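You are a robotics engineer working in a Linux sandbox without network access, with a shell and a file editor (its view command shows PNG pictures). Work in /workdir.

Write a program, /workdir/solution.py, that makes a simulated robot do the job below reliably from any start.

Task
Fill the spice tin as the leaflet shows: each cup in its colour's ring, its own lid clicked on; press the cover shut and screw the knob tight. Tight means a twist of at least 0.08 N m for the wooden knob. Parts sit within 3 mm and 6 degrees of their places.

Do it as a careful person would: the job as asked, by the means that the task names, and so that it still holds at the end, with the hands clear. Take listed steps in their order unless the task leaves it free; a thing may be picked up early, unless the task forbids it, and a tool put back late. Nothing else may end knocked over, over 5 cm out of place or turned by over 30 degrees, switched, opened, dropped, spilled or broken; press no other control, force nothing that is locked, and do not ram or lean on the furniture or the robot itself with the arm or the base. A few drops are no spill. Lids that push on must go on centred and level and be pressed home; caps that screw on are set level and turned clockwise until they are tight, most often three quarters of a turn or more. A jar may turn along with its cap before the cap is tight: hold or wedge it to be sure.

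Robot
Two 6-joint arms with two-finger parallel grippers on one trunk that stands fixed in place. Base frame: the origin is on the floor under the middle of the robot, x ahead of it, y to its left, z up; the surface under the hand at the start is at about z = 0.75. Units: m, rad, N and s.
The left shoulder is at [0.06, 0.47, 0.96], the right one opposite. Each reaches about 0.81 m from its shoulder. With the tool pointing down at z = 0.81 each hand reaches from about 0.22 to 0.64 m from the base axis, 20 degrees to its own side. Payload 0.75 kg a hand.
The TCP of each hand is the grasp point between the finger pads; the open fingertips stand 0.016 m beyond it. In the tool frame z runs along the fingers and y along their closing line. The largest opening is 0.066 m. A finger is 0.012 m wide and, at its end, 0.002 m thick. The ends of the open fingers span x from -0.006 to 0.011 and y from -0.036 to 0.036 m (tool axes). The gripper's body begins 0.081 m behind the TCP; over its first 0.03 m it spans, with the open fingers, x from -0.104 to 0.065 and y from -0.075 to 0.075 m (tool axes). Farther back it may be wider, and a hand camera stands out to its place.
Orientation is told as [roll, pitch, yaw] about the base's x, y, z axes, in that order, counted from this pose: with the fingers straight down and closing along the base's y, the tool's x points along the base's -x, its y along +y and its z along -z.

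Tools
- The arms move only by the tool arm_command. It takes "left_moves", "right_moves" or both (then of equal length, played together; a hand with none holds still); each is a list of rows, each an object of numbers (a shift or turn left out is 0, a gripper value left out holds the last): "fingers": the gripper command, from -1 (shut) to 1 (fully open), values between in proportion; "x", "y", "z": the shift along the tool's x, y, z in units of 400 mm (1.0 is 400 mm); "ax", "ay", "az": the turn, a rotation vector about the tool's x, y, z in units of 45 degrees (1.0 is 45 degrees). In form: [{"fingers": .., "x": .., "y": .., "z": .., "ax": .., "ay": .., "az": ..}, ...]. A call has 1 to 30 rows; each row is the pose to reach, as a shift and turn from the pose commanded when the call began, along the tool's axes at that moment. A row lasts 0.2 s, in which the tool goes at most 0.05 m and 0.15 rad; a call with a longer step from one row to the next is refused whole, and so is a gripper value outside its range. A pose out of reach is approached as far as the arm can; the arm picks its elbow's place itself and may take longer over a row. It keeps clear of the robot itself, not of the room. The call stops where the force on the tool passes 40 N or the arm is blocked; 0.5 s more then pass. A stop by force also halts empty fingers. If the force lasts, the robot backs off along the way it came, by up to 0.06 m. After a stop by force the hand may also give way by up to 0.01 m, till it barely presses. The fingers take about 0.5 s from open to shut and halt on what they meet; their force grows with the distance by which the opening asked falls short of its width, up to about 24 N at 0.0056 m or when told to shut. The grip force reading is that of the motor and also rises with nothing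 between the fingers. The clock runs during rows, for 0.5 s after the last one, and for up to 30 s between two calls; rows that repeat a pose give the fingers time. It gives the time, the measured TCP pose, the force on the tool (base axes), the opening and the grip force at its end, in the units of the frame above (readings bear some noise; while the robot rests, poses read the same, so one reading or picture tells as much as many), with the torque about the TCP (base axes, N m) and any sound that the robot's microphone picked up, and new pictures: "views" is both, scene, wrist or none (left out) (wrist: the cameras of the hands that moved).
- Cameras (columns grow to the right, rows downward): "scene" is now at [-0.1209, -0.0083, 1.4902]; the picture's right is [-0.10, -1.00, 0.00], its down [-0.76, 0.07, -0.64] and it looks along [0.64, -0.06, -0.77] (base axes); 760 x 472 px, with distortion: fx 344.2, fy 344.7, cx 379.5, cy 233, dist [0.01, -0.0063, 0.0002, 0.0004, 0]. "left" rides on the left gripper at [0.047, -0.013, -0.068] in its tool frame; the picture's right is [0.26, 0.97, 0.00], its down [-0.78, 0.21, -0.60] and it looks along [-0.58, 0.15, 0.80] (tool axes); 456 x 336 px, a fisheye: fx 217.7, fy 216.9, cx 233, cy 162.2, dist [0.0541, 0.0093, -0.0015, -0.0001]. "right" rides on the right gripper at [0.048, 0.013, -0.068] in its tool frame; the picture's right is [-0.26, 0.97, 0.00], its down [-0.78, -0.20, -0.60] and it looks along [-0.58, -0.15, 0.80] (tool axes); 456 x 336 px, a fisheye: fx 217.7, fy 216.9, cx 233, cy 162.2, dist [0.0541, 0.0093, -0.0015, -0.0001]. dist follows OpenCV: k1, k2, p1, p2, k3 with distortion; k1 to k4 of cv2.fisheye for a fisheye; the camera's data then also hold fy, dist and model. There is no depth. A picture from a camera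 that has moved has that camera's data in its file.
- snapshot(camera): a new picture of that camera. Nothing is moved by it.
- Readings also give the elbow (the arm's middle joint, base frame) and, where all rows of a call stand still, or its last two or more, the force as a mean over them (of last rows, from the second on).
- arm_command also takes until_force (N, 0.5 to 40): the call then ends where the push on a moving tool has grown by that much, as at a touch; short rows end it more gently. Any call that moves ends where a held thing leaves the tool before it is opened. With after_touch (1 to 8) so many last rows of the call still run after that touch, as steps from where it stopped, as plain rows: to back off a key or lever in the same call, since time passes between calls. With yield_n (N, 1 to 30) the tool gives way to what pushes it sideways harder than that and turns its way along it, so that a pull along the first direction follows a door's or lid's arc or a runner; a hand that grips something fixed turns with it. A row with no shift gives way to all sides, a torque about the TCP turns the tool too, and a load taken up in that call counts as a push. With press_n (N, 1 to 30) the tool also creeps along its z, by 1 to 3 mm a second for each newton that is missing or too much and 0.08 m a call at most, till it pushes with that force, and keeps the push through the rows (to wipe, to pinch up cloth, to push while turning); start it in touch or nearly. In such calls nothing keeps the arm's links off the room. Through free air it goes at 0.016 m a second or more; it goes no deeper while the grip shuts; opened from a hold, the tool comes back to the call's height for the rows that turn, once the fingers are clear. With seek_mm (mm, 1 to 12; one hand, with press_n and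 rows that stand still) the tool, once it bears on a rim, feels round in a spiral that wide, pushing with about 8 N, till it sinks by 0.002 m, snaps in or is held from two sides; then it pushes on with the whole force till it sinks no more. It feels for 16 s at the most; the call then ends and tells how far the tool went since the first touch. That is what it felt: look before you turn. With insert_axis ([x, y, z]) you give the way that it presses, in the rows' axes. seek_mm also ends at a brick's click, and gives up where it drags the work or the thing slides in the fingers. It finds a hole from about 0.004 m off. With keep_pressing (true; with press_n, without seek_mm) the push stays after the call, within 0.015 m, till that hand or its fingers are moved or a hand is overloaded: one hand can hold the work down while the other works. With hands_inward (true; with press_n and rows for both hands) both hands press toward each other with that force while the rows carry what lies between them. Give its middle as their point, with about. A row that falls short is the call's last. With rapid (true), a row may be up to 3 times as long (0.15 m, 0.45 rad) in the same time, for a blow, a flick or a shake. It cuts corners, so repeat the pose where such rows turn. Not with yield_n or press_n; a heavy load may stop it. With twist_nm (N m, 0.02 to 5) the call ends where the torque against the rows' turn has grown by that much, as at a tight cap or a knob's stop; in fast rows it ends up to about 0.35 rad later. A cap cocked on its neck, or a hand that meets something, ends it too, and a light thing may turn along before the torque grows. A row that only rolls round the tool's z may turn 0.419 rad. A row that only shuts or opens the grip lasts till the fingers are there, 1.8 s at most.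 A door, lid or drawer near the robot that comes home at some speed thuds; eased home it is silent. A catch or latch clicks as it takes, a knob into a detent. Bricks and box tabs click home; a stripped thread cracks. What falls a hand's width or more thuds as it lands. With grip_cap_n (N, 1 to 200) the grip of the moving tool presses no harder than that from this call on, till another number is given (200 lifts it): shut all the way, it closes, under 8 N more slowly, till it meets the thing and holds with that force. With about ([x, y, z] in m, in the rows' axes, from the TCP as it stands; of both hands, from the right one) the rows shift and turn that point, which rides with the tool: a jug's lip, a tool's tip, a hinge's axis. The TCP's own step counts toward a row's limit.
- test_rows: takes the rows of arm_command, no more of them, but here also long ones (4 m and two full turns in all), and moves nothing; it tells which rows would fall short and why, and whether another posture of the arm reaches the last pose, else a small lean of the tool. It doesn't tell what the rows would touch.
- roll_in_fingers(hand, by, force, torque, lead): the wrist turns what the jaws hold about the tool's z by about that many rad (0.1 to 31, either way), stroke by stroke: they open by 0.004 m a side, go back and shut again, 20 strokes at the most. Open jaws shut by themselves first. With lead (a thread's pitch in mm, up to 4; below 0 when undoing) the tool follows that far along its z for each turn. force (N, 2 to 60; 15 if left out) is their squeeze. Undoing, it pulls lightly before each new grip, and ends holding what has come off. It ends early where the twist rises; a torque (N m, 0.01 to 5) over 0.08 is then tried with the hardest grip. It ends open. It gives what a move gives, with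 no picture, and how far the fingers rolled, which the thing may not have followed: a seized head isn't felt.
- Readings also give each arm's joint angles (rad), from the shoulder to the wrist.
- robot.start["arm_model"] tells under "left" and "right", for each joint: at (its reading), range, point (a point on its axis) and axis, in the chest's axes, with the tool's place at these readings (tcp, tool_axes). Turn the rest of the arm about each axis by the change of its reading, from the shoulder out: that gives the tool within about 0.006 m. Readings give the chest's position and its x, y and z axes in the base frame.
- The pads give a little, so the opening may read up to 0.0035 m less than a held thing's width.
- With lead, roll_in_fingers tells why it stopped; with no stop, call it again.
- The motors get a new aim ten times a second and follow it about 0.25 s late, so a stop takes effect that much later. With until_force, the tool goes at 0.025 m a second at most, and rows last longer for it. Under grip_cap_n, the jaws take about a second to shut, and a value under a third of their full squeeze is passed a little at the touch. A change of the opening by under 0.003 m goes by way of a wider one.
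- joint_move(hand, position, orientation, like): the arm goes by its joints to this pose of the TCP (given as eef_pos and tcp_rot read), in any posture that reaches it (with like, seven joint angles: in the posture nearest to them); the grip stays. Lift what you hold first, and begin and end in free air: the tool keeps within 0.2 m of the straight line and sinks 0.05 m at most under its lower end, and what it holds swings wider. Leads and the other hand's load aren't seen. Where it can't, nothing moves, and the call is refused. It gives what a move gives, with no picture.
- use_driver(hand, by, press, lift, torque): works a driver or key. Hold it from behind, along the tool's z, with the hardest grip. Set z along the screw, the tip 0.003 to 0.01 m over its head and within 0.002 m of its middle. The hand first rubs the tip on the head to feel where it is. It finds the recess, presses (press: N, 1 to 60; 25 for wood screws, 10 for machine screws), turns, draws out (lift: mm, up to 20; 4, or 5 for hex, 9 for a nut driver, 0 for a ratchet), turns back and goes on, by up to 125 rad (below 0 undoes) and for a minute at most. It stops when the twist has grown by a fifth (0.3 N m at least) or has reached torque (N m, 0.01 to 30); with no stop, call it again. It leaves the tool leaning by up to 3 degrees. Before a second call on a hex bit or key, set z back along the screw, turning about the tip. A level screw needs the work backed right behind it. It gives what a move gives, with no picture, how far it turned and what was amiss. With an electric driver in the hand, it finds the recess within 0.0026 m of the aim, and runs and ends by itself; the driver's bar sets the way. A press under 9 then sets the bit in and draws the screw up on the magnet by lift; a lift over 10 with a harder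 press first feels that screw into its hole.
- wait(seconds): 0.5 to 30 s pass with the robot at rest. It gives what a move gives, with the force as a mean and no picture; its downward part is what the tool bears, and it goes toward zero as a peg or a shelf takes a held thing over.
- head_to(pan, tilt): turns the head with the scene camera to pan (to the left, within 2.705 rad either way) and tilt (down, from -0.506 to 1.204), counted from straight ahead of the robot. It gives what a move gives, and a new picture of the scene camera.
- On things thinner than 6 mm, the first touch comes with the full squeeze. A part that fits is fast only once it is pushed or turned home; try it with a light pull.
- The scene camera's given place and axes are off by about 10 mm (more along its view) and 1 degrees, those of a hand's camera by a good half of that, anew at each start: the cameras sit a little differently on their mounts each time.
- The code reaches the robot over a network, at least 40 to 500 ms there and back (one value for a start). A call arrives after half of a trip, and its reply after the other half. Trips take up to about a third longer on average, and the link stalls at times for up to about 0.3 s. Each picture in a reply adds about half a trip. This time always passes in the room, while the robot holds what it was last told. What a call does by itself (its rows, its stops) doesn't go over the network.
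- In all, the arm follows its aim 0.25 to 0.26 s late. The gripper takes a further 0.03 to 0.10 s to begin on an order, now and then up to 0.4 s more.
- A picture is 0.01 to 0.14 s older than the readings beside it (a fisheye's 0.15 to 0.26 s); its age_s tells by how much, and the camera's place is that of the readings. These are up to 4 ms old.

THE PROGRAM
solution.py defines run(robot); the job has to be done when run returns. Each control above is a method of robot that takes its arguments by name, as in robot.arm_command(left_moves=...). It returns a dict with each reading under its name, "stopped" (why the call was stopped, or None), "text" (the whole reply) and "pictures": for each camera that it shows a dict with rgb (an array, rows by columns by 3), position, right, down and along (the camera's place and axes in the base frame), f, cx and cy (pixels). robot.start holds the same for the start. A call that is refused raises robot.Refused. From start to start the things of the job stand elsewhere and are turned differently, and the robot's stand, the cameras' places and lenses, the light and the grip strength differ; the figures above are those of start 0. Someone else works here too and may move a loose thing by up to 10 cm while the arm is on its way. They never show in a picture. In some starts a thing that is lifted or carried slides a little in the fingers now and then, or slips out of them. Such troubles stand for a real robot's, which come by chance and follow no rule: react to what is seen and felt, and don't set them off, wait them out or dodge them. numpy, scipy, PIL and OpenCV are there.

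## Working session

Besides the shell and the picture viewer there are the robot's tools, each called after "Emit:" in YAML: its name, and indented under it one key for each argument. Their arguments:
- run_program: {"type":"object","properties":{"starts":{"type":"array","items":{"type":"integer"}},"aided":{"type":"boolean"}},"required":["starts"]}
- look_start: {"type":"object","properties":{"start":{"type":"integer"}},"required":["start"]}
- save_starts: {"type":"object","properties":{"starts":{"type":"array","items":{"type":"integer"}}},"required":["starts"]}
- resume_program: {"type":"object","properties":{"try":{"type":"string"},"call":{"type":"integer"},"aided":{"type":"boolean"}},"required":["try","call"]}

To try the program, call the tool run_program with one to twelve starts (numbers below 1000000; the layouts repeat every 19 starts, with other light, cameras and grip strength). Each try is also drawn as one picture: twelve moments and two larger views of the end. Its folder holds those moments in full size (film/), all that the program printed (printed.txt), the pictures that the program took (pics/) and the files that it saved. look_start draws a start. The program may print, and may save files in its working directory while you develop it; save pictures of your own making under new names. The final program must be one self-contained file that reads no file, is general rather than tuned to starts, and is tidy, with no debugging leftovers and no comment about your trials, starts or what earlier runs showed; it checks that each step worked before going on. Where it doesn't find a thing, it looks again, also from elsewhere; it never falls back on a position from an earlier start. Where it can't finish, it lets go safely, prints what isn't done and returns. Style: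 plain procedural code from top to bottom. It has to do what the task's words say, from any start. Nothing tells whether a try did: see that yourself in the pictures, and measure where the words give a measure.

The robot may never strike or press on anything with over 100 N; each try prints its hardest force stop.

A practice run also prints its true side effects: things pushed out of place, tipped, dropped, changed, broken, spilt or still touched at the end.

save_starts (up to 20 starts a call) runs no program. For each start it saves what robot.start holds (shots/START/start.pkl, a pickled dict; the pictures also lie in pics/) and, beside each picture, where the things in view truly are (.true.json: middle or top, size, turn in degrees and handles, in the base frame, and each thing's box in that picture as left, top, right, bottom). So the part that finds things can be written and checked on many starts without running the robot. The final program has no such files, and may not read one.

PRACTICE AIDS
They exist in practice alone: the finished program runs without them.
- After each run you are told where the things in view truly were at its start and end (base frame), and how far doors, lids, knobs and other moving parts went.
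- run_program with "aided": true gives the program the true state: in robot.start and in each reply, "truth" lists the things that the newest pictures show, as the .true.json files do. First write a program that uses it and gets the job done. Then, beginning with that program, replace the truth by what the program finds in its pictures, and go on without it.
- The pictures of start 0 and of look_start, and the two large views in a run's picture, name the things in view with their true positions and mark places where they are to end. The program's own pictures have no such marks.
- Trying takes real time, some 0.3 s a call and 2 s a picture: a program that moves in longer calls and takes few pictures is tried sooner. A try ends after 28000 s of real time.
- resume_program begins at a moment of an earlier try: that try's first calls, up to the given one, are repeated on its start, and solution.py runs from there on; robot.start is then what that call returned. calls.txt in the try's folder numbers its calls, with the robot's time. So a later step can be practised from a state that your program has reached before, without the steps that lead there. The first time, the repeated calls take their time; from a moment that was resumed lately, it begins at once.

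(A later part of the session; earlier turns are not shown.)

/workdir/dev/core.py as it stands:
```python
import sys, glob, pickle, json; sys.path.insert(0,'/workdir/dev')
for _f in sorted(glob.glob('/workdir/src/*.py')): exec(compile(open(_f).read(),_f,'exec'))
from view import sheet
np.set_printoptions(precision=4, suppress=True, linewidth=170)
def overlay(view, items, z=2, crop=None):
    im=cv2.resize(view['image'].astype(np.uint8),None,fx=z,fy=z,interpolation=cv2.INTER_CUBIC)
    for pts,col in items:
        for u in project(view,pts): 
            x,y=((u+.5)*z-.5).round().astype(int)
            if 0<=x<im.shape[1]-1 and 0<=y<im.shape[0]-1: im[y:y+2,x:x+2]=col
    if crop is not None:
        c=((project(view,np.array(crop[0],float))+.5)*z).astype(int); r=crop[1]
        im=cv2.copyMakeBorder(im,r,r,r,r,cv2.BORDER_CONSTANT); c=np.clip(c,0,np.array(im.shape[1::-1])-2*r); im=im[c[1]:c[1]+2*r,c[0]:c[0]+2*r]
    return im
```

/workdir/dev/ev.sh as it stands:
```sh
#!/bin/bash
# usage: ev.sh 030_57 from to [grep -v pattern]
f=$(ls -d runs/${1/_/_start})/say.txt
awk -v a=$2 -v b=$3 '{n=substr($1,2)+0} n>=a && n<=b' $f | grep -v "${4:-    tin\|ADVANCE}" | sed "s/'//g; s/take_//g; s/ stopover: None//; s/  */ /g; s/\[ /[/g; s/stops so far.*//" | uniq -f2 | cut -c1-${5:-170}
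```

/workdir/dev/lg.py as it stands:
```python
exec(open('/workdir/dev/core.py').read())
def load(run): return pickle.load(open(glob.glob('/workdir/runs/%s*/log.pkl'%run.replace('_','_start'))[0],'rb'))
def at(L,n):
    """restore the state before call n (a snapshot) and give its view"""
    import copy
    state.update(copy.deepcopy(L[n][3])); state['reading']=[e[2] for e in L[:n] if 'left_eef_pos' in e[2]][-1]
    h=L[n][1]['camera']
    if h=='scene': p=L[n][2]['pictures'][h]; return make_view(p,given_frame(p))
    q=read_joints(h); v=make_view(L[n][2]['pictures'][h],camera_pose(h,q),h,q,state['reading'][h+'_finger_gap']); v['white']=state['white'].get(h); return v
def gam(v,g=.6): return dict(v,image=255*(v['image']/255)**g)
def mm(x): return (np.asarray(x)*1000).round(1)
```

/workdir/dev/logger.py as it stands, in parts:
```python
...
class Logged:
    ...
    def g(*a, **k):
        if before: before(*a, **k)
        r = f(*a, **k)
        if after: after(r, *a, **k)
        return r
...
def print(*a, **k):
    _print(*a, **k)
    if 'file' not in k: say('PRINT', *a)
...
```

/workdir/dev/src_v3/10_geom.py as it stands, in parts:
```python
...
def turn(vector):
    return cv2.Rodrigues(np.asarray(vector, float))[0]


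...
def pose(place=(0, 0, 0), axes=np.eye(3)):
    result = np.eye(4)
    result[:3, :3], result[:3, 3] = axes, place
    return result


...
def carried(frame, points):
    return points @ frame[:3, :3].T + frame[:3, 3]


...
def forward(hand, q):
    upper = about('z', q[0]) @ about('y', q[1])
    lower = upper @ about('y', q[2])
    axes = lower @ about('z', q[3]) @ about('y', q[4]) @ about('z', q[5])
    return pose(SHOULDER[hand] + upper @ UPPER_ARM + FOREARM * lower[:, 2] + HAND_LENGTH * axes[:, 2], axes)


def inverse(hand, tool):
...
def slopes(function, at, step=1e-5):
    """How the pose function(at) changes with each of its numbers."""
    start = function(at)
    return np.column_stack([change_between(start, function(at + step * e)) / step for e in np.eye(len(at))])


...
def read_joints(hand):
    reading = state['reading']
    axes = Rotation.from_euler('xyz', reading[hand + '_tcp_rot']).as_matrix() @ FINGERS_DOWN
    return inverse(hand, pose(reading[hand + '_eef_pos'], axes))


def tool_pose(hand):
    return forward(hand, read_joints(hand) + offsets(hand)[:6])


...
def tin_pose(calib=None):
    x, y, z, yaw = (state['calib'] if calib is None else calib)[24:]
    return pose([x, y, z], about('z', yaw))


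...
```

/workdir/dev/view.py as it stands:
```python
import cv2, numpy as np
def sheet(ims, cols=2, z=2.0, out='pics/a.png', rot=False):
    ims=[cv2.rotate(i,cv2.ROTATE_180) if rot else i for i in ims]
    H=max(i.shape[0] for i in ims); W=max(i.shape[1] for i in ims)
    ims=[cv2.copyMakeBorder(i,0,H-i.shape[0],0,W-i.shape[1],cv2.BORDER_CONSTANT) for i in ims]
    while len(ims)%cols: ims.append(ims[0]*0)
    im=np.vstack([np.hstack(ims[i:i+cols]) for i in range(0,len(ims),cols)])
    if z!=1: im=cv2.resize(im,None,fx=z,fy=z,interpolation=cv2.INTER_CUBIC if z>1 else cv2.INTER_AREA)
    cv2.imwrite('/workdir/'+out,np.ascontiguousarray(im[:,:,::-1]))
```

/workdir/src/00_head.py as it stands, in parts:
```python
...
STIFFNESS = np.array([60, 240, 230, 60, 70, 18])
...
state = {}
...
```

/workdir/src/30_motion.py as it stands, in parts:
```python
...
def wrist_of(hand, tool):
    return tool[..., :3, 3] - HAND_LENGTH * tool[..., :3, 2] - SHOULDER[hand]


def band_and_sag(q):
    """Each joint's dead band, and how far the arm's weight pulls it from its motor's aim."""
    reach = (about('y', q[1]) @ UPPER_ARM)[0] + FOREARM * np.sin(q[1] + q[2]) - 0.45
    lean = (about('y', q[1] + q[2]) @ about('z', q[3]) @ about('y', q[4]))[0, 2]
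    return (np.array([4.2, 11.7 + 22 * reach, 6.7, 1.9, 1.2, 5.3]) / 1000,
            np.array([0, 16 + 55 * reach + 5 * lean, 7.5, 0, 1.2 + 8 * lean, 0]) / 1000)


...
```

```bash
cd /workdir && dev/ev.sh 030_64 496 620 "    tin\|ADVANCE\|travel\|in hand" 150; dev/ev.sh 030_57 636 670 "    tin\|ADVANCE\|travel\|in hand" 150
```

```text
[498 886] ! arm_command None heard: snap
[499 888] SEATED steel-cover 0.85 127 col 1.00 seat [0.4 0.1 -0.1] tilt [7.2 0.9] snapped True
[499 888] PLAN wooden-knob {cost: 0.72, hand: right, lean: 0.0, cost: 0.02, yaw: 1.83, leave_yaw: 2.75,}
[501 893] locate wooden-knob True 0.89 75 col 0.32 moved [1.9 2.1 1. ] tilt [0. -0.]
[506 900] grasped wooden-knob tool [473.2 -140.2 788.3] F [9.51, 7.17, -0.82] T [-0.07, 0.05, -0.07] gap 28.6
[508 902] held seat [78.1 -135.6 -7.8] tilt [9.3 10.1]
[510 906] held seat [-0.1 0.8 22.6] tilt [1.1 -2.1]
[512 908] held seat [-0.1 0.5 9.1] tilt [-0.3 -2. ]
[512 908] hover wooden-knob [-0.1 0.5 9.1]
[513 908] ! arm_command None heard: pop
[518 924] thread started tool [394.2 -8.7 932.8] F [-9.3, -13.3, -2.5] T [0.03, -0.08, 0.04] gap 41.5
[526 945] ! arm_command None heard: snap
[528 950] PRESSED steel-cover True
[529 950] locate wooden-knob True 0.80 70 col 0.37 moved [0.1 0.2 -0.3] tilt [-10.2 -1. ]
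[529 950] knob height 5.2 counted 5.5 tool [391.1 -9.5 897.9] F [4.13, 5.18, -2.53] T [-0.08, 0.08, 0.03] gap 65.5
[538 971] locate wooden-knob True 0.79 73 col 0.21 moved [0.1 0.3 -0.3] tilt [-16.6 -5.7]
[538 971] knob height 4.4 counted 4.7 tool [393.7 -5.8 881.3] F [-3.0, -3.8, -4.1] T [0.05, -0.09, -0.11] gap 43.9
[547 993] locate wooden-knob True 0.78 73 col 0.19 moved [0.4 0.2 0. ] tilt [-21.8 -5.7]
[547 993] knob height 4.0 counted 3.9 tool [395.4 -9.3 872.9] F [-3.6, -3.0, -2.7] T [0.13, 0.0, -0.12] gap 44.4
[556 1013] locate wooden-knob True 0.73 68 col 0.26 moved [0.3 0.4 0. ] tilt [-19. -7.2]
[556 1013] knob height 3.1 counted 3.1 tool [395.4 -6.6 873.6] F [3.5, 5.0, -1.4] T [-0.09, 0.1, -0.08] gap 44.4
[565 1035] locate wooden-knob True 0.73 68 col 0.20 moved [0.4 0.4 0.1] tilt [-25.7 -7.4]
[565 1035] knob height 2.4 counted 2.3 tool [394.4 -8.9 868.3] F [-5.1, -7.0, 0.9] T [-0.08, 0.05, -0.07] gap 44.4
[574 1056] locate wooden-knob True 0.74 69 col 0.18 moved [0.4 0.4 0.1] tilt [-20.6 -2.4]
[574 1056] knob height 1.6 counted 1.6 tool [395.4 -9.2 870.9] F [-3.7, -3.2, -2.9] T [0.03, -0.12, -0.11] gap 44.4
[583 1076] locate wooden-knob True 0.71 66 col 0.17 moved [0.4 0.4 0.2] tilt [-21.7 -7.3]
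[583 1076] knob height 1.0 counted 0.8 tool [397.6 -7.5 870. ] F [1.0, 1.1, 1.4] T [-0.04, 0.09, -0.1] gap 44.4
[592 1099] locate wooden-knob True 0.68 64 col 0.19 moved [0.3 0.3 0. ] tilt [-23.7 -7.4]
[592 1099] knob height 0.0 counted 0 tool [398.5 -6.5 874.3] F [-3.4, -2.7, -3.9] T [0.05, -0.08, -0.07] gap 44.4
[596 1104] ! arm_command None heard: pop
[604 1130] ! arm_command None heard: snap
[606 1135] PRESSED steel-cover True
[607 1135] locate wooden-knob True 0.75 65 col 0.42 moved [0. 0.3 -0.3] tilt [-2.6 0.9]
[607 1135] knob height 0.0 counted 0 tool [391.9 -10.6 895.1] F [0.12, 0.58, -3.41] T [-0.02, -0.08, -0.09] gap 65.6
[611 1140] ! arm_command stopped in row 2 (right hand): the torque grew by the amount asked; the commanded pose is now the measured one stopped in row
[614 1145] TIGHT? True tool [394.1 -10.5 865.8] F [2.1, 1.3, 8.3] T [-0.15, 0.07, 0.47] gap 28.2
[618 1149] locate wooden-knob True 0.69 61 col 0.36 moved [0. 0.5 -0.5] tilt [1.8 5.9]
[618 1149] knob height 0.0 counted 0 tool [392.8 -12.7 890. ] F [0.6, 0.9, -3.6] T [0.09, -0.09, -0.08] gap 44.4
[618 1149] PRINT The tin is filled, shut and screwed tight.
[636 1242] locate wooden-knob True 0.70 65 col 0.15 moved [0.9 1.3 -0.3] tilt [-13. -1.9]
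[636 1242] knob height 3.6 counted 3.9 tool [440.5 -58. 875.7] F [3.8, 4.9, -2.0] T [-0.06, -0.01, -0.12] gap 44.3
[641 1255] ! arm_command None heard: pop
[648 1269] ! arm_command None heard: snap
[650 1274] PRESSED steel-cover True
[651 1274] locate wooden-knob True 0.75 63 col 0.18 moved [0.1 0.8 -0.5] tilt [-5.5 3.6]
[651 1274] knob height 2.6 counted 3.1 tool [432.5 -62.4 892.3] F [-0.17, -0.63, -3.36] T [0.06, -0.05, 0.07] gap 66.0
[660 1296] locate wooden-knob True 0.65 59 col 0.09 moved [1. 1. -0.3] tilt [-15.3 4.3]
[660 1296] knob height 2.1 counted 2.4 tool [438. -64. 870.9] F [0.9, -0.2, -2.9] T [0.07, -0.02, -0.12] gap 44.1
[669 1317] locate wooden-knob False 0.69 63 col 0.08 moved [0.3 0.6 -0.4] tilt [-16.7 -6.6]
[669 1317] PRINT wooden knob: it is not on its stud
```

```bash
cd /workdir && for s in 57 59 60 65 66 68; do echo == $s; grep "heard: .*pop\|hover wooden\|thread started\|knob height\|TIGHT\|stopped in\|PRESSED steel\|SLID" runs/030_start$s/say.txt | sed "s/  */ /g; s/\[ /[/g; s/ F \[.*T / T /; s/arm_command//; s/gap.*//; s/; the comm.*//; s/tool \[[^]]*\]//" | cut -c1-70 | tr '\n' '|' ; echo; done; cat > dev/t8.py <<'E'
exec(open('/workdir/dev/lg.py').read())
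run,a,b=sys.argv[1],int(sys.argv[2]),int(sys.argv[3])
L=load(run)
for n in range(a,b+1):
    name,kw,r,st=L[n]
    if name!='arm_command': print(n,name,kw); continue
    h='left' if 'left_moves' in kw else 'right'
    state.update(st); state['reading']=r
    t=tool_pose(h); rows=kw[h+'_moves']
    print(n,h[0],len(rows),'tin',mm(carried(np.linalg.inv(tin_pose()),t[:3,3])),'ax',mm(t[:2,2]),'q5 %.2f'%read_joints(h)[5],'F',r[h+'_contact_force'],'T',r[h+'_wrist_torque'],'gap',mm(r[h+'_finger_gap']),r.get('heard') or '',(r['stopped'] or '')[:30])
E
python dev/t8.py 030_64 511 518; python dev/t8.py 030_64 584 618
```

```text
== 57
[608 1166] hover wooden-knob [-0.3 0.4 10.1]|[614 1182] thread started  T [0.06, -0.06, 0.07] |[618 1198] knob height 5.2 counted 5.5  T [0.04, -0.04, -0.09] |[627 1221] knob height 4.8 counted 4.7  T [0.0, -0.07, -0.07] |[636 1242] knob height 3.6 counted 3.9  T [-0.06, -0.01, -0.12] |[641 1255] !  None heard: pop|[650 1274] PRESSED steel-cover True|[651 1274] knob height 2.6 counted 3.1  T [0.06, -0.05, 0.07] |[660 1296] knob height 2.1 counted 2.4  T [0.07, -0.02, -0.12] |
== 59
[774 1240] hover wooden-knob [-1.6 0.8 11.1]|[780 1254] thread started  T [0.08, -0.02, 0.07] |[784 1268] knob height 5.9 counted 5.5  T [0.0, -0.03, -0.06] |[793 1287] knob height 5.0 counted 4.7  T [-0.09, 0.02, -0.1] |[802 1308] knob height 4.3 counted 3.9  T [-0.1, 0.01, -0.08] |[811 1328] knob height 3.4 counted 3.1  T [-0.04, 0.1, -0.09] |[820 1349] knob height 2.7 counted 2.3  T [0.04, -0.08, -0.08] |[829 1370] knob height 2.1 counted 1.6  T [0.02, -0.06, -0.09] |[838 1389] knob height 1.2 counted 0.8  T [-0.07, 0.04, -0.04] |[851 1409] TIGHT? False  T [-0.07, 0.17, 0.19] |[855 1415] knob height 0.3 counted 0  T [0.05, -0.03, -0.07] |[859 1419] !  stopped in row 12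 (right hand): the torque grew by the a|[860 1425] TIGHT? True  T [-0.01, 0.01, 0.37] |[864 1428] knob height 0.1 counted 0  T [0.03, -0.1, -0.08] |
== 60
[487 777] SLID TIN [-58. -15.5 0. ] [48. 19.2 0. ]|[523 830] hover wooden-knob [0.6 1. 10.1]|[529 844] thread started  T [0.13, -0.01, -0.02] |[533 858] knob height 5.5 counted 5.5  T [0.02, 0.14, -0.08] |[542 882] knob height 4.6 counted 4.7  T [0.07, -0.04, -0.13] |[551 904] knob height 3.9 counted 4.0  T [-0.09, 0.01, -0.05] |[554 906] !  None heard: pop|[566 935] PRESSED steel-cover True|[567 935] knob height 3.1 counted 3.2  T [-0.04, 0.02, -0.06] |[576 954] knob height 2.3 counted 2.4  T [0.07, -0.06, -0.07] |[585 976] knob height 1.5 counted 1.6  T [0.08, -0.07, -0.07] |[594 994] knob height 0.7 counted 0.9  T [-0.07, 0.03, -0.07] |[599 1008] !  stopped in row 4 (right hand): the torque grew by the am|[601 1012] TIGHT? True  T [0.11, -0.07, 0.53] |[605 1016] knob height 0.4 counted 0  T [0.01, -0.06, -0.06] |[617 1037] SLID TIN [48. 19.3 0. ] [15.4 -1.8 0. ]|
== 65
[547 933] hover wooden-knob [-0.5 -0.2 10.1]|[553 947] thread started  T [0.1, -0.04, 0.09] |[557 961] knob height 5.3 counted 5.5  T [0.09, -0.05, -0.11] |[561 965] !  None heard: pop|[571 992] PRESSED steel-cover True|[572 992] knob height 4.5 counted 4.7  T [0.03, -0.08, -0.07] |[581 1013] knob height 3.8 counted 3.9  T [0.0, 0.02, -0.07] |[584 1016] !  None heard: pop|[595 1040] PRESSED steel-cover True|[596 1040] knob height 2.8 counted 3.1  T [-0.01, 0.07, 0.13] |[605 1060] knob height 2.3 counted 2.4  T [-0.01, -0.12, -0.08] |[614 1080] knob height 1.6 counted 1.6  T [-0.03, 0.09, -0.05] |[623 1103] knob height 0.6 counted 0.8  T [0.07, 0.01, -0.1] |[628 1113] !  stopped in row 5 (right hand): the torque grew by the am|[629 1116] TIGHT? True  T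 [-0.04, 0.04, 0.57] |[633 1120] knob height 0.5 counted 0  T [0.02, -0.06, -0.05] |
== 66
[796 1202] SLID TIN [-19.3 -5.2 0. ] [13.6 2.9 0. ]|[831 1263] hover wooden-knob [-0.2 0.2 10. ]|[837 1277] thread started  T [0.01, -0.08, 0.02] |[841 1292] knob height 4.2 counted 5.5  T [-0.09, -0.03, -0.08] |[850 1310] knob height 3.8 counted 4.7  T [0.05, -0.06, -0.08] |[853 1312] !  None heard: pop|[864 1336] PRESSED steel-cover True|[865 1336] knob height 2.7 counted 3.9  T [0.02, -0.12, 0.02] |[874 1358] knob height 2.5 counted 3.1  T [-0.01, 0.03, -0.08] |[883 1376] knob height 1.5 counted 2.4  T [-0.05, -0.02, -0.08] |[892 1395] knob height 0.7 counted 1.6  T [-0.01, 0.08, -0.06] |[901 1415] knob height 0.0 counted 0.8  T [0.05, -0.09, -0.09] |[906 1425] !  stopped in row 4 (right hand): the torque grew by the am|[907 1428] TIGHT? True  T [0.21, -0.16, 0.39] |[911 1431] knob height 0.0 counted 0  T [0.05, -0.1, -0.08] |[923 1452] SLID TIN [13.5 3.3 0. ] [8.5 -0.7 0. ]|
== 68
[457 828] PRESSED steel-cover True|[476 868] !  None heard: pop|[477 870] hover wooden-knob [-0.4 0.2 9.2]|[483 886] thread started  T [-0.06, -0.1, 0.04] |[493 911] PRESSED steel-cover True|[494 911] knob height 5.4 counted 5.5  T [0.04, 0.09, -0.06] |[503 934] knob height 4.8 counted 4.7  T [-0.11, -0.03, -0.09] |[512 958] knob height 4.0 counted 3.9  T [-0.01, 0.0, -0.09] |[521 979] knob height 3.3 counted 3.2  T [0.05, 0.1, -0.05] |[525 984] !  None heard: pop|[536 1015] PRESSED steel-cover True|[537 1015] knob height 2.3 counted 2.4  T [-0.05, -0.09, 0.0] |[546 1036] knob height 1.7 counted 1.6  T [-0.1, -0.02, -0.07] |[555 1059] knob height 1.0 counted 0.8  T [0.07, 0.06, -0.09] |
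511 r 2 tin [ -2.8   1.  100. ] ax [ 0.6 11.1] q5 -1.76 F [3.3, 4.4, 1.9] T [-0.05, 0.1, -0.11] gap 28.6  
512 snapshot {'camera': 'right'}
513 r 3 tin [-2.5  0.2 96.7] ax [ 0.5 11.1] q5 -1.76 F [4.8, 5.8, 1.7] T [-0.16, 0.15, -0.1] gap 28.6 pop 
514 r 30 tin [ 1.2 -1.5 96.5] ax [-8.8 -9.3] q5 1.83 F [10.2, 13.8, -1.1] T [0.1, 0.02, 0.13] gap 28.6  
515 r 8 tin [-0.5 -2.1 96.4] ax [-14.1  -5.6] q5 2.67 F [10.0, 12.7, -2.0] T [-0.09, -0.09, 0.13] gap 28.6  
516 r 2 tin [ -0.7  -2.3 102.6] ax [-15.1  -5.5] q5 2.67 F [-4.8, -7.2, -5.7] T [0.03, -0.15, 0.11] gap 28.6  
517 r 2 tin [  0.4  -1.7 102.9] ax [-9.5 -2.3] q5 2.67 F [4.2, 4.9, -2.4] T [-0.04, 0.08, 0.02] gap 41.5  
518 r 4 tin [  1.   -0.4 152.1] ax [-7.7  3.4] q5 2.67 F [-9.3, -13.3, -2.5] T [0.03, -0.08, 0.04] gap 41.5  
584 r 2 tin [ 0.1  1.5 88.6] ax [-0.3  7.5] q5 -2.58 F [1.8, 2.8, 2.1] T [0.09, -0.09, 0.08] gap 44.4  
585 r 2 tin [ 1.1 -0.6 84.1] ax [ 4.2 -1.4] q5 -2.50 F [4.0, 3.7, 2.0] T [-0.05, 0.09, 0.1] gap 44.4  
586 r 2 tin [ 0.6 -0.3 84. ] ax [3.6 0.5] q5 -2.50 F [-3.8, -5.2, 0.3] T [0.04, -0.07, -0.01] gap 28.4  
587 r 30 tin [-1.7 -0.2 83.5] ax [-6.7 -3.8] q5 1.36 F [3.8, 3.9, 3.2] T [0.19, -0.03, 0.08] gap 28.4  
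588 r 9 tin [-1.   0.2 83.2] ax [-3.6 -4. ] q5 2.41 F [5.8, 6.6, 1.0] T [0.03, 0.04, 0.08] gap 28.4  
589 r 2 tin [-1.2 -0.3 83.2] ax [-1.7 -3.8] q5 2.41 F [8.7, 11.6, 4.4] T [-0.22, 0.22, 0.05] gap 28.4  
590 r 2 tin [-2.2 -1.2 83.1] ax [-7.1 -9.4] q5 2.41 F [-1.5, -1.1, -0.3] T [0.06, -0.11, -0.03] gap 44.4  
591 r 15 tin [ 3.3  1.9 93.4] ax [12.4 13.8] q5 -2.65 F [-3.4, -2.7, -3.9] T [0.05, -0.08, -0.07] gap 44.4  
592 snapshot {'camera': 'right'}
593 r 3 tin [ 2.   1.3 88.4] ax [7.5 7.3] q5 -2.57 F [10.6, 13.8, -1.1] T [-0.07, 0.06, 0.08] gap 44.4  
594 r 2 tin [-0.5 -1.3 81.9] ax [-3.9  0.3] q5 -2.51 F [2.2, 2.8, 1.4] T [-0.08, 0.1, 0.07] gap 44.4  
595 r 2 tin [-1.2 -0.7 81.7] ax [-3.9  0.3] q5 -2.51 F [-3.2, -5.0, -0.2] T [0.16, -0.14, 0.04] gap 26.7  
596 r 30 tin [-1.  -0.9 82.3] ax [-4.8 -9.2] q5 1.36 F [2.9, 2.2, 2.8] T [0.1, -0.05, 0.19] gap 26.5 pop 
597 r 9 tin [-1.2 -1.2 82.3] ax [ -5.7 -13.3] q5 2.41 F [-0.9, -2.8, 0.2] T [-0.05, 0.1, 0.11] gap 26.5  
598 r 2 tin [-1.7 -1.9 82.9] ax [ -7.3 -16.5] q5 2.41 F [-8.1, -11.3, -3.7] T [0.16, -0.04, 0.08] gap 26.5  
599 r 2 tin [-1.3 -1.7 84.8] ax [ -7.3 -16.5] q5 2.41 F [-8.0, -11.4, -1.4] T [0.13, -0.04, 0.05] gap 43.5  
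600 r 15 tin [ 0.7 -1.4 86.7] ax [0.4 2.5] q5 -2.65 F [-1.8, -3.1, -3.2] T [0.04, -0.06, -0.1] gap 43.5  
601 r 2 tin [-1.8 -1.9 81.8] ax [2.1 3.4] q5 -2.65 F [10.6, 12.7, -2.1] T [-0.11, 0.05, 0.06] gap 43.5  
602 r 6 tin [-1.8  0.  67.4] ax [3.1 8.6] q5 -2.64 F [1.2, 1.5, 1.7] T [-0.13, 0.0, 0.08] gap 43.5  
603 r 2 tin [-2.2 -0.5 65.5] ax [6.6 5.8] q5 -2.64 F [5.9, 8.8, 13.0] T [-0.25, -0.01, 0.08] gap 43.3  
604 r 2 tin [-2.  -0.1 64.5] ax [7.1 4.9] q5 -2.64 F [-4.2, -3.1, 15.6] T [-0.26, -0.26, -0.12] gap 43.3 snap 
605 r 6 tin [ -2.5  -0.9 113.6] ax [3.8 2.7] q5 -2.64 F [1.3, 2.2, -3.1] T [0.05, -0.08, 0.01] gap 43.5  
606 r 2 tin [ -2.7  -0.9 114.2] ax [-0.1  4.2] q5 -2.64 F [-0.6, -1.9, -3.1] T [-0.02, -0.08, -0.09] gap 65.6  
607 snapshot {'camera': 'right'}
608 r 4 tin [ 0.5 -0.7 84.2] ax [ 4.2 -3.6] q5 -2.57 F [1.2, 1.0, 3.5] T [-0.09, 0.08, 0.07] gap 65.6  
609 r 2 tin [-0.5  0.1 84.1] ax [-0.3  2.4] q5 -2.51 F [-4.6, -6.0, 0.2] T [0.01, -0.07, 0.14] gap 65.6  
610 r 2 tin [ 0.2 -0.  85.3] ax [0.1 1.5] q5 -2.51 F [-0.7, -0.1, 2.3] T [-0.09, 0.09, 0.1] gap 28.4  
611 r 30 tin [-0.5  0.1 85.2] ax [-1.4 -2.9] q5 -2.47 F [-3.2, -2.0, 1.6] T [0.06, -0.06, -0.25] gap 28.2  stopped in row 2 (right hand):
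612 r 2 tin [-0.4  0.1 85.1] ax [-1.  -2.4] q5 -2.44 F [3.4, 4.6, 10.2] T [-0.06, 0.15, 0.23] gap 28.4  
613 r 2 tin [-0.4  0.2 85.1] ax [-0.9 -1.8] q5 -2.38 F [1.6, 0.7, 9.9] T [-0.08, 0.04, 0.27] gap 28.4  
614 r 2 tin [-0.   0.2 85. ] ax [ 1.1 -0.8] q5 -2.33 F [2.1, 1.3, 8.3] T [-0.15, 0.07, 0.47] gap 28.2  
615 r 2 tin [-0.   0.3 85. ] ax [ 1.  -0.9] q5 -2.33 F [-2.5, -3.6, 4.3] T [0.08, 0.06, -0.26] gap 28.2  
616 r 2 tin [ 0.6  0.7 84.6] ax [4.4 3.6] q5 -2.33 F [-3.6, -4.9, 0.6] T [-0.01, 0.03, -0.08] gap 44.4  
617 r 3 tin [ -1.3  -2.  109.1] ax [-0.6 -5.4] q5 -2.34 F [0.6, 0.9, -3.6] T [0.09, -0.09, -0.08] gap 44.4  
618 snapshot {'camera': 'right'}
```

```bash
cd /workdir && python dev/t8.py 030_60 543 557 | grep -v snapshot;  python dev/t8.py 030_65 558 563;  python dev/t8.py 030_65 582 586; python dev/t8.py 030_66 851 855;  python dev/t8.py 030_68 473 479;  python dev/t8.py 030_68 522 527; python dev/t8.py 030_57 637 642
```

```text
543 r 2 tin [ 0.3 -0.1 89.7] ax [-3.3  0.7] q5 -2.69 F [6.9, 8.8, -2.6] T [-0.04, 0.09, 0.07] gap 44.3  
544 r 2 tin [ 1.1 -0.7 90.9] ax [8.4 0. ] q5 -2.61 F [6.5, 6.7, -1.6] T [0.01, 0.07, 0.09] gap 44.3  
545 r 2 tin [ 0.7 -0.2 90.9] ax [8.1 1. ] q5 -2.61 F [5.7, 6.0, -0.7] T [-0.07, 0.08, 0.06] gap 28.4  
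546 r 30 tin [ 1.6 -0.2 90. ] ax [0.6 1.6] q5 1.26 F [-2.6, -2.2, 5.1] T [0.02, -0.14, 0.13] gap 28.4  
547 r 9 tin [ 1.3 -0.5 89.8] ax [-0.3  0.7] q5 2.30 F [2.4, 2.2, 8.3] T [-0.06, -0.16, 0.1] gap 28.4  
548 r 2 tin [ 1.3 -0.4 89.8] ax [-0.   0.9] q5 2.30 F [2.7, 3.5, 6.0] T [-0.19, -0.22, 0.05] gap 28.4  
549 r 2 tin [ 1.2  0.3 89.5] ax [-0.6  3.8] q5 2.30 F [1.5, 2.0, 2.3] T [-0.09, 0.03, -0.04] gap 44.4  
550 r 16 tin [ 0.1 -0.8 87.7] ax [-1.9 -2.3] q5 -2.76 F [6.4, 7.3, -1.7] T [-0.09, 0.01, -0.05] gap 44.4  
552 r 2 tin [ 0.4 -0.2 89.9] ax [-2.8 -2.4] q5 -2.69 F [-8.5, -10.1, -0.6] T [0.05, -0.12, 0.1] gap 44.4  
553 r 2 tin [ 0.2 -0.3 86.4] ax [3.8 3.8] q5 -2.61 F [7.5, 9.2, -1.9] T [-0.01, -0.03, 0.1] gap 44.4  
554 r 2 tin [-0.7 -1.4 87. ] ax [-1.1 -2.3] q5 -2.60 F [2.8, 1.4, -0.2] T [0.04, -0.06, -0.04] gap 26.9 pop 
555 r 30 tin [ 0.2 -0.8 85. ] ax [-3.5 -9. ] q5 1.25 F [0.7, 1.0, 2.8] T [0.03, 0.04, 0.14] gap 26.8  
556 r 9 tin [-0.3 -1.1 84.8] ax [-5.7 -9.4] q5 2.30 F [1.5, 0.8, 3.5] T [-0.12, 0.3, 0.11] gap 26.8  
557 r 2 tin [-0.3 -1.3 84.8] ax [-5.6 -9.3] q5 2.30 F [-7.0, -8.6, 0.4] T [0.12, 0.03, 0.1] gap 26.6  
558 r 4 tin [ 1.2  0.7 92.9] ax [-0.4  2.6] q5 -2.61 F [2.4, 1.0, 3.6] T [-0.11, 0.02, 0.08] gap 43.7  
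559 r 2 tin [-0.7 -0.2 88.2] ax [ 3.5 -2.4] q5 -2.53 F [8.0, 10.0, -1.5] T [0.04, 0.06, 0.05] gap 43.7  
560 r 2 tin [-1.4  0.2 87.7] ax [6.3 2.5] q5 -2.53 F [9.1, 10.3, 0.1] T [-0.06, 0.09, 0.02] gap 27.4  
561 r 30 tin [-0.2 -0.6 86.8] ax [-7.4 -9. ] q5 1.34 F [2.9, 3.2, 5.5] T [0.07, 0.03, 0.12] gap 27.0 pop 
562 r 9 tin [-0.6 -0.9 86.6] ax [-9.1 -8. ] q5 2.38 F [-0.4, 1.8, 4.8] T [0.08, 0.03, 0.09] gap 27.0  
563 r 2 tin [-0.8 -1.4 86.4] ax [-10.9 -11. ] q5 2.38 F [-4.4, -4.6, 1.0] T [0.17, -0.12, 0.08] gap 27.0  
582 r 2 tin [ 0.4  0.4 87.7] ax [3.  1.8] q5 -2.61 F [7.7, 10.3, -1.4] T [-0.09, -0.02, 0.08] gap 44.5  
583 r 2 tin [-1.2 -0.1 88.1] ax [-3.4 -0.2] q5 -2.54 F [2.2, 1.8, -3.2] T [0.06, -0.11, 0.1] gap 44.5  
584 r 2 tin [-1.7 -0.7 90.2] ax [-7.3 -1.3] q5 -2.54 F [-2.0, -1.5, -0.1] T [0.09, -0.04, 0.06] gap 28.5 pop 
585 r 30 tin [ 1.6 -0.5 88.5] ax [ 8.6 -1.4] q5 1.33 F [0.1, 0.6, 8.9] T [-0.11, 0.03, 0.08] gap 28.5  
586 r 9 tin [ 0.2 -1.1 88. ] ax [ 0.5 -3.4] q5 2.37 F [1.4, 0.9, 11.3] T [-0.21, 0.09, 0.12] gap 28.5  
851 r 2 tin [-0.3  1.2 89. ] ax [-0.2  4.9] q5 -2.61 F [8.7, 10.9, -1.3] T [-0.05, 0.08, 0.09] gap 43.9  
852 r 2 tin [ 0.6 -0.4 90. ] ax [ 4.5 -0.5] q5 -2.53 F [1.8, 3.0, -3.4] T [0.09, -0.02, 0.12] gap 43.9  
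853 r 2 tin [-0.2  0.1 90. ] ax [ 2.5 -1.1] q5 -2.53 F [-0.6, 0.9, 0.0] T [0.06, -0.05, 0.07] gap 28.3 pop 
854 r 30 tin [ 0.3 -0.6 89.6] ax [ 1.3 -1.7] q5 1.33 F [-2.4, -4.3, 6.4] T [-0.13, -0.11, 0.1] gap 28.3  
855 r 9 tin [ 0.  -0.7 89.4] ax [-2.3 -1.5] q5 2.38 F [-1.8, -1.9, 5.2] T [0.06, -0.15, 0.17] gap 28.3  
473 snapshot {'camera': 'left'}
474 l 2 tin [  2.8   3.  101.2] ax [-71.1 -81.8] q5 -1.78 F [0.7, -1.1, 2.0] T [-0.01, 0.08, 0.03] gap 28.4  
475 l 2 tin [ 1.9  3.5 95.2] ax [-72.  -83.4] q5 -1.78 F [8.0, -10.2, -1.3] T [0.19, 0.09, 0.08] gap 28.4  
476 l 2 tin [  2.1   3.8 101.4] ax [-73.  -79.3] q5 -1.78 F [-2.3, 1.2, -6.0] T [-0.07, -0.05, 0.05] gap 28.4 pop 
477 l 2 tin [ 2.4  3.4 98.7] ax [-71.9 -81.2] q5 -1.78 F [-0.2, -0.3, 1.0] T [0.25, 0.06, -0.07] gap 28.4  
478 l 3 tin [ 2.3  3.1 96.3] ax [-72.9 -82.8] q5 -1.78 F [0.3, -0.7, 5.6] T [0.3, 0.15, -0.05] gap 28.4  
479 l 30 tin [-3.5 -1.8 95.7] ax [95.8 43.8] q5 1.67 F [6.7, -10.1, 2.1] T [0.38, 0.22, 0.08] gap 28.4  
522 l 2 tin [ 0.7 -0.7 90.6] ax [ 0.6 -0.4] q5 -2.63 F [-4.3, 4.7, -2.7] T [-0.07, -0.08, 0.06] gap 44.3  
523 l 2 tin [ 0.5 -0.1 87.9] ax [ 1.8 -0.8] q5 -2.57 F [8.7, -11.6, -1.6] T [0.1, 0.05, 0.09] gap 44.3  
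524 l 2 tin [-0.5 -0.2 87.9] ax [ 4.6 -7.6] q5 -2.57 F [9.6, -12.7, -0.2] T [0.1, 0.09, 0.08] gap 28.4  
525 l 30 tin [ 0.4  0.6 88.1] ax [0.5 1.1] q5 1.31 F [1.1, -2.0, 7.1] T [0.03, 0.02, 0.11] gap 28.4 pop 
526 l 9 tin [ 0.2  0.8 87.9] ax [-2.8  1.5] q5 2.34 F [3.9, -5.2, 7.6] T [0.0, 0.05, 0.11] gap 28.4  
527 l 2 tin [-0.   0.9 88.1] ax [-4.7  1.7] q5 2.35 F [-4.9, 5.9, 0.2] T [-0.11, -0.2, 0.09] gap 28.4  
637 r 2 tin [ 2.2  1.6 92.4] ax [8.9 8.1] q5 -2.59 F [9.4, 9.6, -1.7] T [0.06, -0.03, 0.09] gap 44.3  
638 r 2 tin [-1.6 -1.9 84.2] ax [-4.7 -5. ] q5 -2.52 F [4.4, 4.0, 1.6] T [-0.08, 0.01, 0.14] gap 44.3  
639 r 2 tin [-2.7 -0.5 84.1] ax [-4.6 -5. ] q5 -2.51 F [4.1, 3.1, 1.7] T [0.1, 0.18, 0.05] gap 26.2  
640 r 30 tin [ 2.5 -3.8 83.3] ax [ -9.  -10.8] q5 1.35 F [-4.7, -5.1, -1.4] T [0.37, -0.26, 0.1] gap 26.2  
641 r 9 tin [ 0.3 -5.1 83.2] ax [-19.  -18.3] q5 2.39 F [-6.8, -7.2, 0.6] T [0.11, -0.11, 0.12] gap 26.1 pop 
642 r 2 tin [ 0.7 -5.7 85.7] ax [-16.9 -23.4] q5 2.39 F [-9.5, -8.6, -2.5] T [0.1, -0.03, 0.04] gap 26.1  
```

```bash
cd /workdir && dev/ev.sh 030_57 302 312 "    tin\|ADVANCE\|travel" 140; echo; dev/ev.sh 030_65 77 80 "    tin\|ADVANCE\|travel" 140; echo;  dev/ev.sh 030_59 538 548 "    tin\|ADVANCE\|travel" 140; echo; dev/ev.sh 030_64 128 139 "    tin\|ADVANCE\|travel" 140; python dev/t8.py 030_64 132 138; dev/ev.sh 030_59 222 235 "    tin\|ADVANCE\|travel" 140;  python dev/t8.py 030_59 228 234; dev/ev.sh 030_74 570 606 "    tin\|ADVANCE\|travel" 140; python dev/t8.py 030_74 574 580
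```

```text
[304 601] in hand blue-cup KEPT 1.00/0.92 54 slid [0.7 -0. -0.6 -0.1 8.4 0. ] gap 45.4
[304 601] held seat [0. 0.4 -0.3] tilt [3.1 3.4]
[304 601] lowered blue-cup entry [0.3 0.6 13.2] snapped False tool [383.7 -26.1 806.3] F [0.3, 1.0, 4.4] T [-0.02, 0.08, -0.07] gap 45.4
[308 606] SEATED blue-cup 0.87 71 col 0.19 seat [0. -0.3 -0.3] tilt [-0.8 3.6] snapped False
[308 606] PLAN orange-cup {cost: 2.03, hand: left, lean: 0.6, cost: 0.49, yaw: -1.7, leave_yaw: -1.96,}
[311 618] locate orange-cup False 0.22 24 col 0.08 moved [29.2 -0.7 0.2] tilt [0.3 0.1] vs truth [-63.4 -48.1 0.6] 0
[311 618] MAP orange-cup 0.06 None
[311 618] PRINT orange cup: it is not where it was

[77 150] SEATED brass-spoon 0.45 13 col 0.55 seat [-1.1 0.1 -0. ] tilt [-1.2 -0.5] snapped False
[77 150] PLAN black-cup {cost: 0.63, hand: left, lean: 0.4, cost: 0.33, yaw: -1.05, leave_yaw: -1.05,}
[79 155] locate black-cup False 0.31 25 col 0.19 moved [-5.6 12.1 -5.4] tilt [2.7 29.2] vs truth [96.1 137.7 -6.8] 0
[79 155] MAP black-cup 0.08 None
[79 155] PRINT black cup: it is not where it was

[538 880] hover yellow-lid [-0.3 0.5 10.4]
[540 881] ! arm_command None heard: snap
[540 882] lowered yellow-lid entry [0.4 0.8 0.9] snapped True tool [502.5 -138.1 815.6] F [4.8, 4.7, 10.1] T [-0.13, 0.13, -0.02] gap 51.8
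[544 886] SEATED yellow-lid 0.62 60 col 0.66 seat [0.7 0.6 -0.5] tilt [7.3 2.2] snapped True
[544 886] PLAN brown-lid {cost: 2.74, hand: left, lean: 0.0, cost: 0.44, yaw: 1.7, leave_yaw: -1.05, stopover: array([0.357, -0. , 0.756])}
[547 899] locate brown-lid False 0.24 22 col 0.16 moved [-1.4 -15.7 -1.5] tilt [-0.2 0.2] vs truth [-63.9 -75.7 6. ] 0
[547 899] MAP brown-lid 0.08 None
[547 899] PRINT brown lid: it is not where it was

[129 244] SEATED yellow-cup 0.84 67 col 0.47 seat [-1.1 0.3 -0.2] tilt [2.2 3.6] snapped False
[129 244] PLAN brown-cup {cost: 0.97, hand: left, lean: 0.3, cost: 0.29, yaw: -2.23, leave_yaw: -0.79,}
[132 256] locate brown-cup True 0.85 92 col 0.33 moved [3. 1.7 0.1] tilt [-0. -0.] vs truth [-7.8 -0.3 0.8] 0
[138 266] PRINT brown cup: the fingers did not get hold of it
132 snapshot {'camera': 'left'}
133 l 3 tin [-119.8  351.6   47.2] ax [-178.  -235.7] q5 2.22 F [0.7, -1.6, 2.7] T [0.06, 0.1, 0.05] gap 62.1  
134 l 4 tin [-116.6  349.5   24. ] ax [-177.  -238.3] q5 2.28 F [0.3, 0.8, 3.7] T [0.01, 0.08, 0.06] gap 62.1  
135 l 2 tin [-118.1  349.6   22.6] ax [-180.1 -235.7] q5 2.28 F [1.8, -0.1, 2.5] T [0.03, 0.02, -0.1] gap 62.1  
136 l 2 tin [-118.4  349.2   22. ] ax [-177.9 -233.5] q5 2.27 F [2.1, 0.6, -0.4] T [-0.06, -0.06, -0.05] gap 0.0  
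137 l 2 tin [-120.   349.3   22.1] ax [-185.2 -231.2] q5 2.27 F [-2.2, 1.0, 0.9] T [-0.05, -0.09, -0.05] gap 61.9  
138 l 5 tin [-117.3  349.2   83.2] ax [-176.6 -232. ] q5 2.14 F [-0.3, 0.5, -4.6] T [-0.08, -0.09, -0.04] gap 61.9  
[222 403] PRINT brass spoon: the fingers did not get hold of it
[222 403] SKIPPED brass-spoon the brass spoon could not be put in its place
[222 403] PLAN black-cup {cost: 2.24, hand: right, lean: 0.6, cost: 0.91, yaw: 0.65, leave_yaw: 1.57,}
[224 407] locate black-cup True 0.78 73 col 0.31 moved [0.7 2.6 -0.8] tilt [0. -0.] vs truth [-1.4 -7.2 -1.3] 0
[224 407] PLAN black-cup {cost: 2.29, hand: right, lean: 0.6, cost: 0.95, yaw: 0.79, leave_yaw: 1.57,}
[226 409] locate black-cup True 0.76 71 col 0.29 moved [-0.9 -0.4 -0. ] tilt [0. -0.] vs truth [-2.3 -7.6 -1.3] 0
[234 418] PRINT black cup: the fingers did not get hold of it
228 r 4 tin [ 37.3 260.8  27.7] ax [407.5 400.5] q5 0.29 F [1.8, 2.1, 2.5] T [-0.15, 0.02, 0.08] gap 62.1  
229 r 2 tin [ 37.4 260.4  22.2] ax [405.2 396.5] q5 0.29 F [-6.0, -9.7, 1.7] T [0.03, -0.02, 0.06] gap 62.1  
230 r 2 tin [ 35.4 259.8  20.4] ax [405.7 390.8] q5 0.31 F [14.4, 15.8, -4.3] T [-0.13, -0.01, 0.1] gap 62.1  
231 r 2 tin [ 37.7 263.6  35.3] ax [411.2 404.7] q5 0.29 F [-5.2, -6.1, -0.8] T [0.09, 0.01, -0.02] gap 62.1  
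232 r 2 tin [ 34.8 259.8  11.7] ax [396.4 385.2] q5 0.29 F [1.8, 3.3, 2.5] T [-0.16, 0.03, 0.08] gap 62.1  
233 r 2 tin [ 34.9 259.6  11.3] ax [395.7 383.7] q5 0.29 F [2.0, 1.9, 2.3] T [-0.16, -0.03, 0.09] gap 62.1  
234 r 4 tin [ 34.5 258.6  68.5] ax [393. 385.] q5 0.27 F [4.0, 6.4, -3.7] T [0.06, -0.04, -0.09] gap 62.1  
[572 987] locate steel-cover True 0.53 75 col 1.00 moved [-9. 1.5 4.9] tilt [0. -0.]
[580 997] PRINT steel cover: the fingers did not get hold of it
[603 1041] MAP steel-cover 0.37 [183. -258.]
[603 1041] PLAN steel-cover {cost: 0.6, hand: right, lean: 0.4, cost: 0.3, yaw: 0.39, leave_yaw: 0.92,}
[605 1048] locate steel-cover False 0.43 63 col 1.00 moved [-1. 3.7 -2.1] tilt [3.8 -0.1]
[605 1048] MAP steel-cover 0.14 None
[605 1048] PRINT steel cover: it is not where it was
574 r 4 tin [ 157.6 -265.7   10.8] ax [314.2 241.5] q5 -0.40 F [0.2, -0.1, 4.0] T [-0.07, 0.14, -0.04] gap 40.0  
575 r 2 tin [ 159.2 -266.1   10.4] ax [311.9 232.6] q5 -0.38 F [-10.2, -4.1, 2.9] T [0.02, -0.09, 0.04] gap 40.0  
576 r 2 tin [ 159.2 -266.1    9.5] ax [313.3 235.2] q5 -0.39 F [4.5, 3.0, 2.2] T [0.02, 0.15, -0.06] gap 40.0  
577 r 2 tin [ 158.7 -266.4    9.6] ax [310.9 235.3] q5 -0.39 F [9.3, 3.3, -1.9] T [0.1, -0.06, -0.04] gap 40.0  
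578 r 2 tin [ 157.9 -267.1   10. ] ax [316.3 238.8] q5 -0.39 F [10.3, 4.0, -1.1] T [-0.07, 0.1, -0.03] gap 0.0  
579 r 2 tin [ 157.9 -270.6   10. ] ax [309.6 237.1] q5 -0.40 F [2.1, 0.4, -1.5] T [0.04, -0.09, -0.09] gap 39.8  
580 r 5 tin [ 157.4 -270.6   62.3] ax [303.1 233.6] q5 -0.37 F [0.2, -1.0, -4.1] T [0.03, -0.07, 0.05] gap 40.0  
```

```bash
cd /workdir && cat > dev/t9.py <<'E'
exec(open('/workdir/dev/lg.py').read())
run,a,b=sys.argv[1],int(sys.argv[2]),int(sys.argv[3])
L=load(run)
np.set_printoptions(precision=1,linewidth=200)
for n in range(a,b+1):
    name,kw,r,st=L[n]
    if name!='arm_command': continue
    h='left' if 'left_moves' in kw else 'right'
    state.update(st); state['reading']=[e[2] for e in L[:n] if 'left_eef_pos' in e[2]][-1]
    q0=read_joints(h); aim0=q0-band_and_sag(q0)[1]+st['slack'][h]
    row=kw[h+'_moves'][-1]; g=lambda k: row.get(k,0)
    aim1=inverse(h,forward(h,aim0)@pose(np.array([g('x'),g('y'),g('z')])*.4,turn(np.array([g('ax'),g('ay'),g('az')])*np.pi/4)))
    state['reading']=r; q=read_joints(h)
    J=slopes(lambda q: forward(h,q),q); w=np.r_[r[h+'_contact_force'],r[h+'_wrist_torque']]
    print(n,'daim',mm(aim1-aim0),'dq',mm(q-q0),'slack',mm(L[n+1][3]['slack'][h]),'wrench',mm(-J.T@w/STIFFNESS))
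print('band',mm(band_and_sag(q)[0]),'q',q.round(2),'stretch %.3f'%np.linalg.norm(wrist_of(h,forward(h,q))))
E
python dev/t9.py 030_59 225 234; python dev/t9.py 030_68 470 478
```

```text
225 daim [ -23.6   -6.6   35.9   97.5  -50.5 -195.4] dq [ -22.2    4.6   21.3   87.4  -53.5 -178. ] slack [-1.7  3.7  6.7  1.9  1.2 -5.3] wrench [-6.4  3.8  2.7 -2.9  4.  -6.3]
227 daim [  8.   21.   45.9  -5.1 -62.   14.5] dq [  1.   14.2  49.3  -3.4 -58.6   2.7] slack [ 4.2 14.8  6.7 -1.9 -1.2  5.3] wrench [ 5.8  7.6  8.1  2.3 15.4  4.7]
228 daim [  1.1  32.5   7.6  -4.5 -48.4  10.7] dq [  0.4  26.4   9.6  -3.4 -49.7  10.5] slack [ 4.2 14.8  6.7 -1.9 -1.2  5.3] wrench [0.4 8.5 6.6 1.9 8.7 6.1]
229 daim [  0.7   6.2 -13.3  -1.1   3.4   0.2] dq [-0.3 12.8 -9.2 -0.1  2.  -0.8] slack [ 4.2 14.8 -6.7 -1.9  1.2  5.3] wrench [ 12.8  -2.   -7.8   2.7 -22.8   2.6]
230 daim [  1.  -31.8  20.6  -0.9  -3.    1. ] dq [ 3.3 -3.4 11.4 -8.3 -2.  11.5] slack [  4.2 -14.8   6.7  -1.9  -1.2   5.3] wrench [19.6  0.5 12.8  6.  40.7  7.4]
231 daim [ -9.4   1.2 -15.5  10.6   3.4 -19.6] dq [ -0.6  -9.  -26.3   8.2  17.2 -14.2] slack [ -4.2 -14.8  -6.7   1.9   1.2  -5.3] wrench [ -4.6  -6.7  -8.6  -2.1 -18.7  -3. ]
232 daim [ -0.4  35.5  35.6  -4.6 -18.2  14.3] dq [ 0.1 33.7  1.3  0.2 -5.2 -0.1] slack [-4.2 14.8  6.7 -1.9 -1.2  5.3] wrench [-8.1  9.3  7.5  0.3 10.7  6. ]
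233 daim [ 0. -0.  0. -0. -0.  0.] dq [-0.2  1.5 -2.4  0.2  2.8  0.9] slack [-4.2 14.8  6.7 -1.9 -1.2  5.3] wrench [3.6 8.2 6.3 3.4 8.6 8. ]
234 daim [   0.6 -107.1  -55.4   18.3  123.9  -31.9] dq [ -1.6 -85.1 -23.4  18.4 107.9 -18.1] slack [ -4.2 -14.8  -6.7   1.9   1.2  -5.3] wrench [-6.8 -7.3  0.  -2.  12.5 -4.2]
band [ 4.2 14.8  6.7  1.9  1.2  5.3] q [0.9 1.1 0.6 0.  0.9 0.3] stretch 0.594
470 daim [  -68.8   -40.    101.8   -76.3  -181.8 -1406.2] dq [  -72.9   -44.9   111.7   -72.   -190.  -1410.5] slack [ -3.8 -13.    3.7  -1.9   1.2   2.6] wrench [-2.9  0.3 10.2 -0.5 31.3 -3.4]
472 daim [  0.1  32.8  13.8  -4.9 -19.8   4.6] dq [ -0.2   6.2  11.7  -5.5 -17.1  -0.3] slack [-3.5 13.8  6.7 -1.9 -1.2  5.3] wrench [-1.7  4.6  3.1 -1.2  0.7 -0.9]
474 daim [ 7.5 -1.2  7.3  3.8 -7.7  0.4] dq [-0.2  1.5  1.2  1.6 -0.4 -0.4] slack [ 4.2 13.8  6.7  1.9 -1.2  5.3] wrench [0.7 4.8 3.9 2.1 3.3 1.9]
475 daim [  0.  -16.3   6.1  -4.8  -7.4   0.8] dq [ -0.1   0.6  19.3  -2.2 -20.4   1.3] slack [ 4.2 -3.2  6.7 -1.9 -1.2  5.3] wrench [-0.7  0.9 12.3  0.7 34.   4.9]
476 daim [  0.1  -9.8 -24.6   4.4  15.   -0.5] dq [ -0.   -2.7 -16.2   2.6  22.5  -0.5] slack [  4.2 -13.8  -6.7   1.9   1.2   5.3] wrench [  8.8 -14.2 -10.1   2.6  -6.    2.6]
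477 daim [  0.2  26.9  16.4  -5.1 -12.    0. ] dq [ 0.2  2.8  4.2 -0.7 -9.   1.6] slack [ 4.2 13.8  6.7 -1.9 -1.2  5.3] wrench [ 4.3  1.4  0.4 -0.8 -3.  -3.5]
478 daim [  0.    3.5   8.7  -0.8 -13.5  -0.1] dq [ 0.1  2.2  4.1 -2.  -6.9 -1.2] slack [ 4.2 15.  11.3 -0.7 -7.8  6.4] wrench [ 2.7 11.7  6.7  0.2 -2.1 -2. ]
band [ 4.2 13.8  6.7  1.9  1.2  5.3] q [-0.9  0.8  1.  -0.1  1.3 -1.8] stretch 0.555
```

```bash
cd /workdir && cat > dev/os.py <<'E'
import sys,glob,cv2; sys.path.insert(0,'/workdir/dev')
from view import sheet
ims=[]
for a in sys.argv[1:]:
    if '_' in a: d=glob.glob('/workdir/runs/%s'%a.replace('_','_start'))[0]
    else: ims.append(cv2.imread('%s/o%04d.jpg'%(d,int(a)))[:,:,::-1])
sheet(ims,2 if len(ims)<5 else 3,0.7 if len(ims)<5 else 0.5)
E
mv dev/os.py dev/osh.py; grep -h "MAP brass" runs/030_start74/say.txt | cut -c400-; python dev/osh.py 030_74 572 605 030_65 79 030_63 95 408 501
```

```text
| green-lid 0.55 [-121. -219.] | blue-lid 0.42 [-66. 420.] | orange-lid 0.52 [-121. -139.] | steel-cover 0.38 [ 170. -265.] | wooden-knob 0.39 [132. -61.]
```

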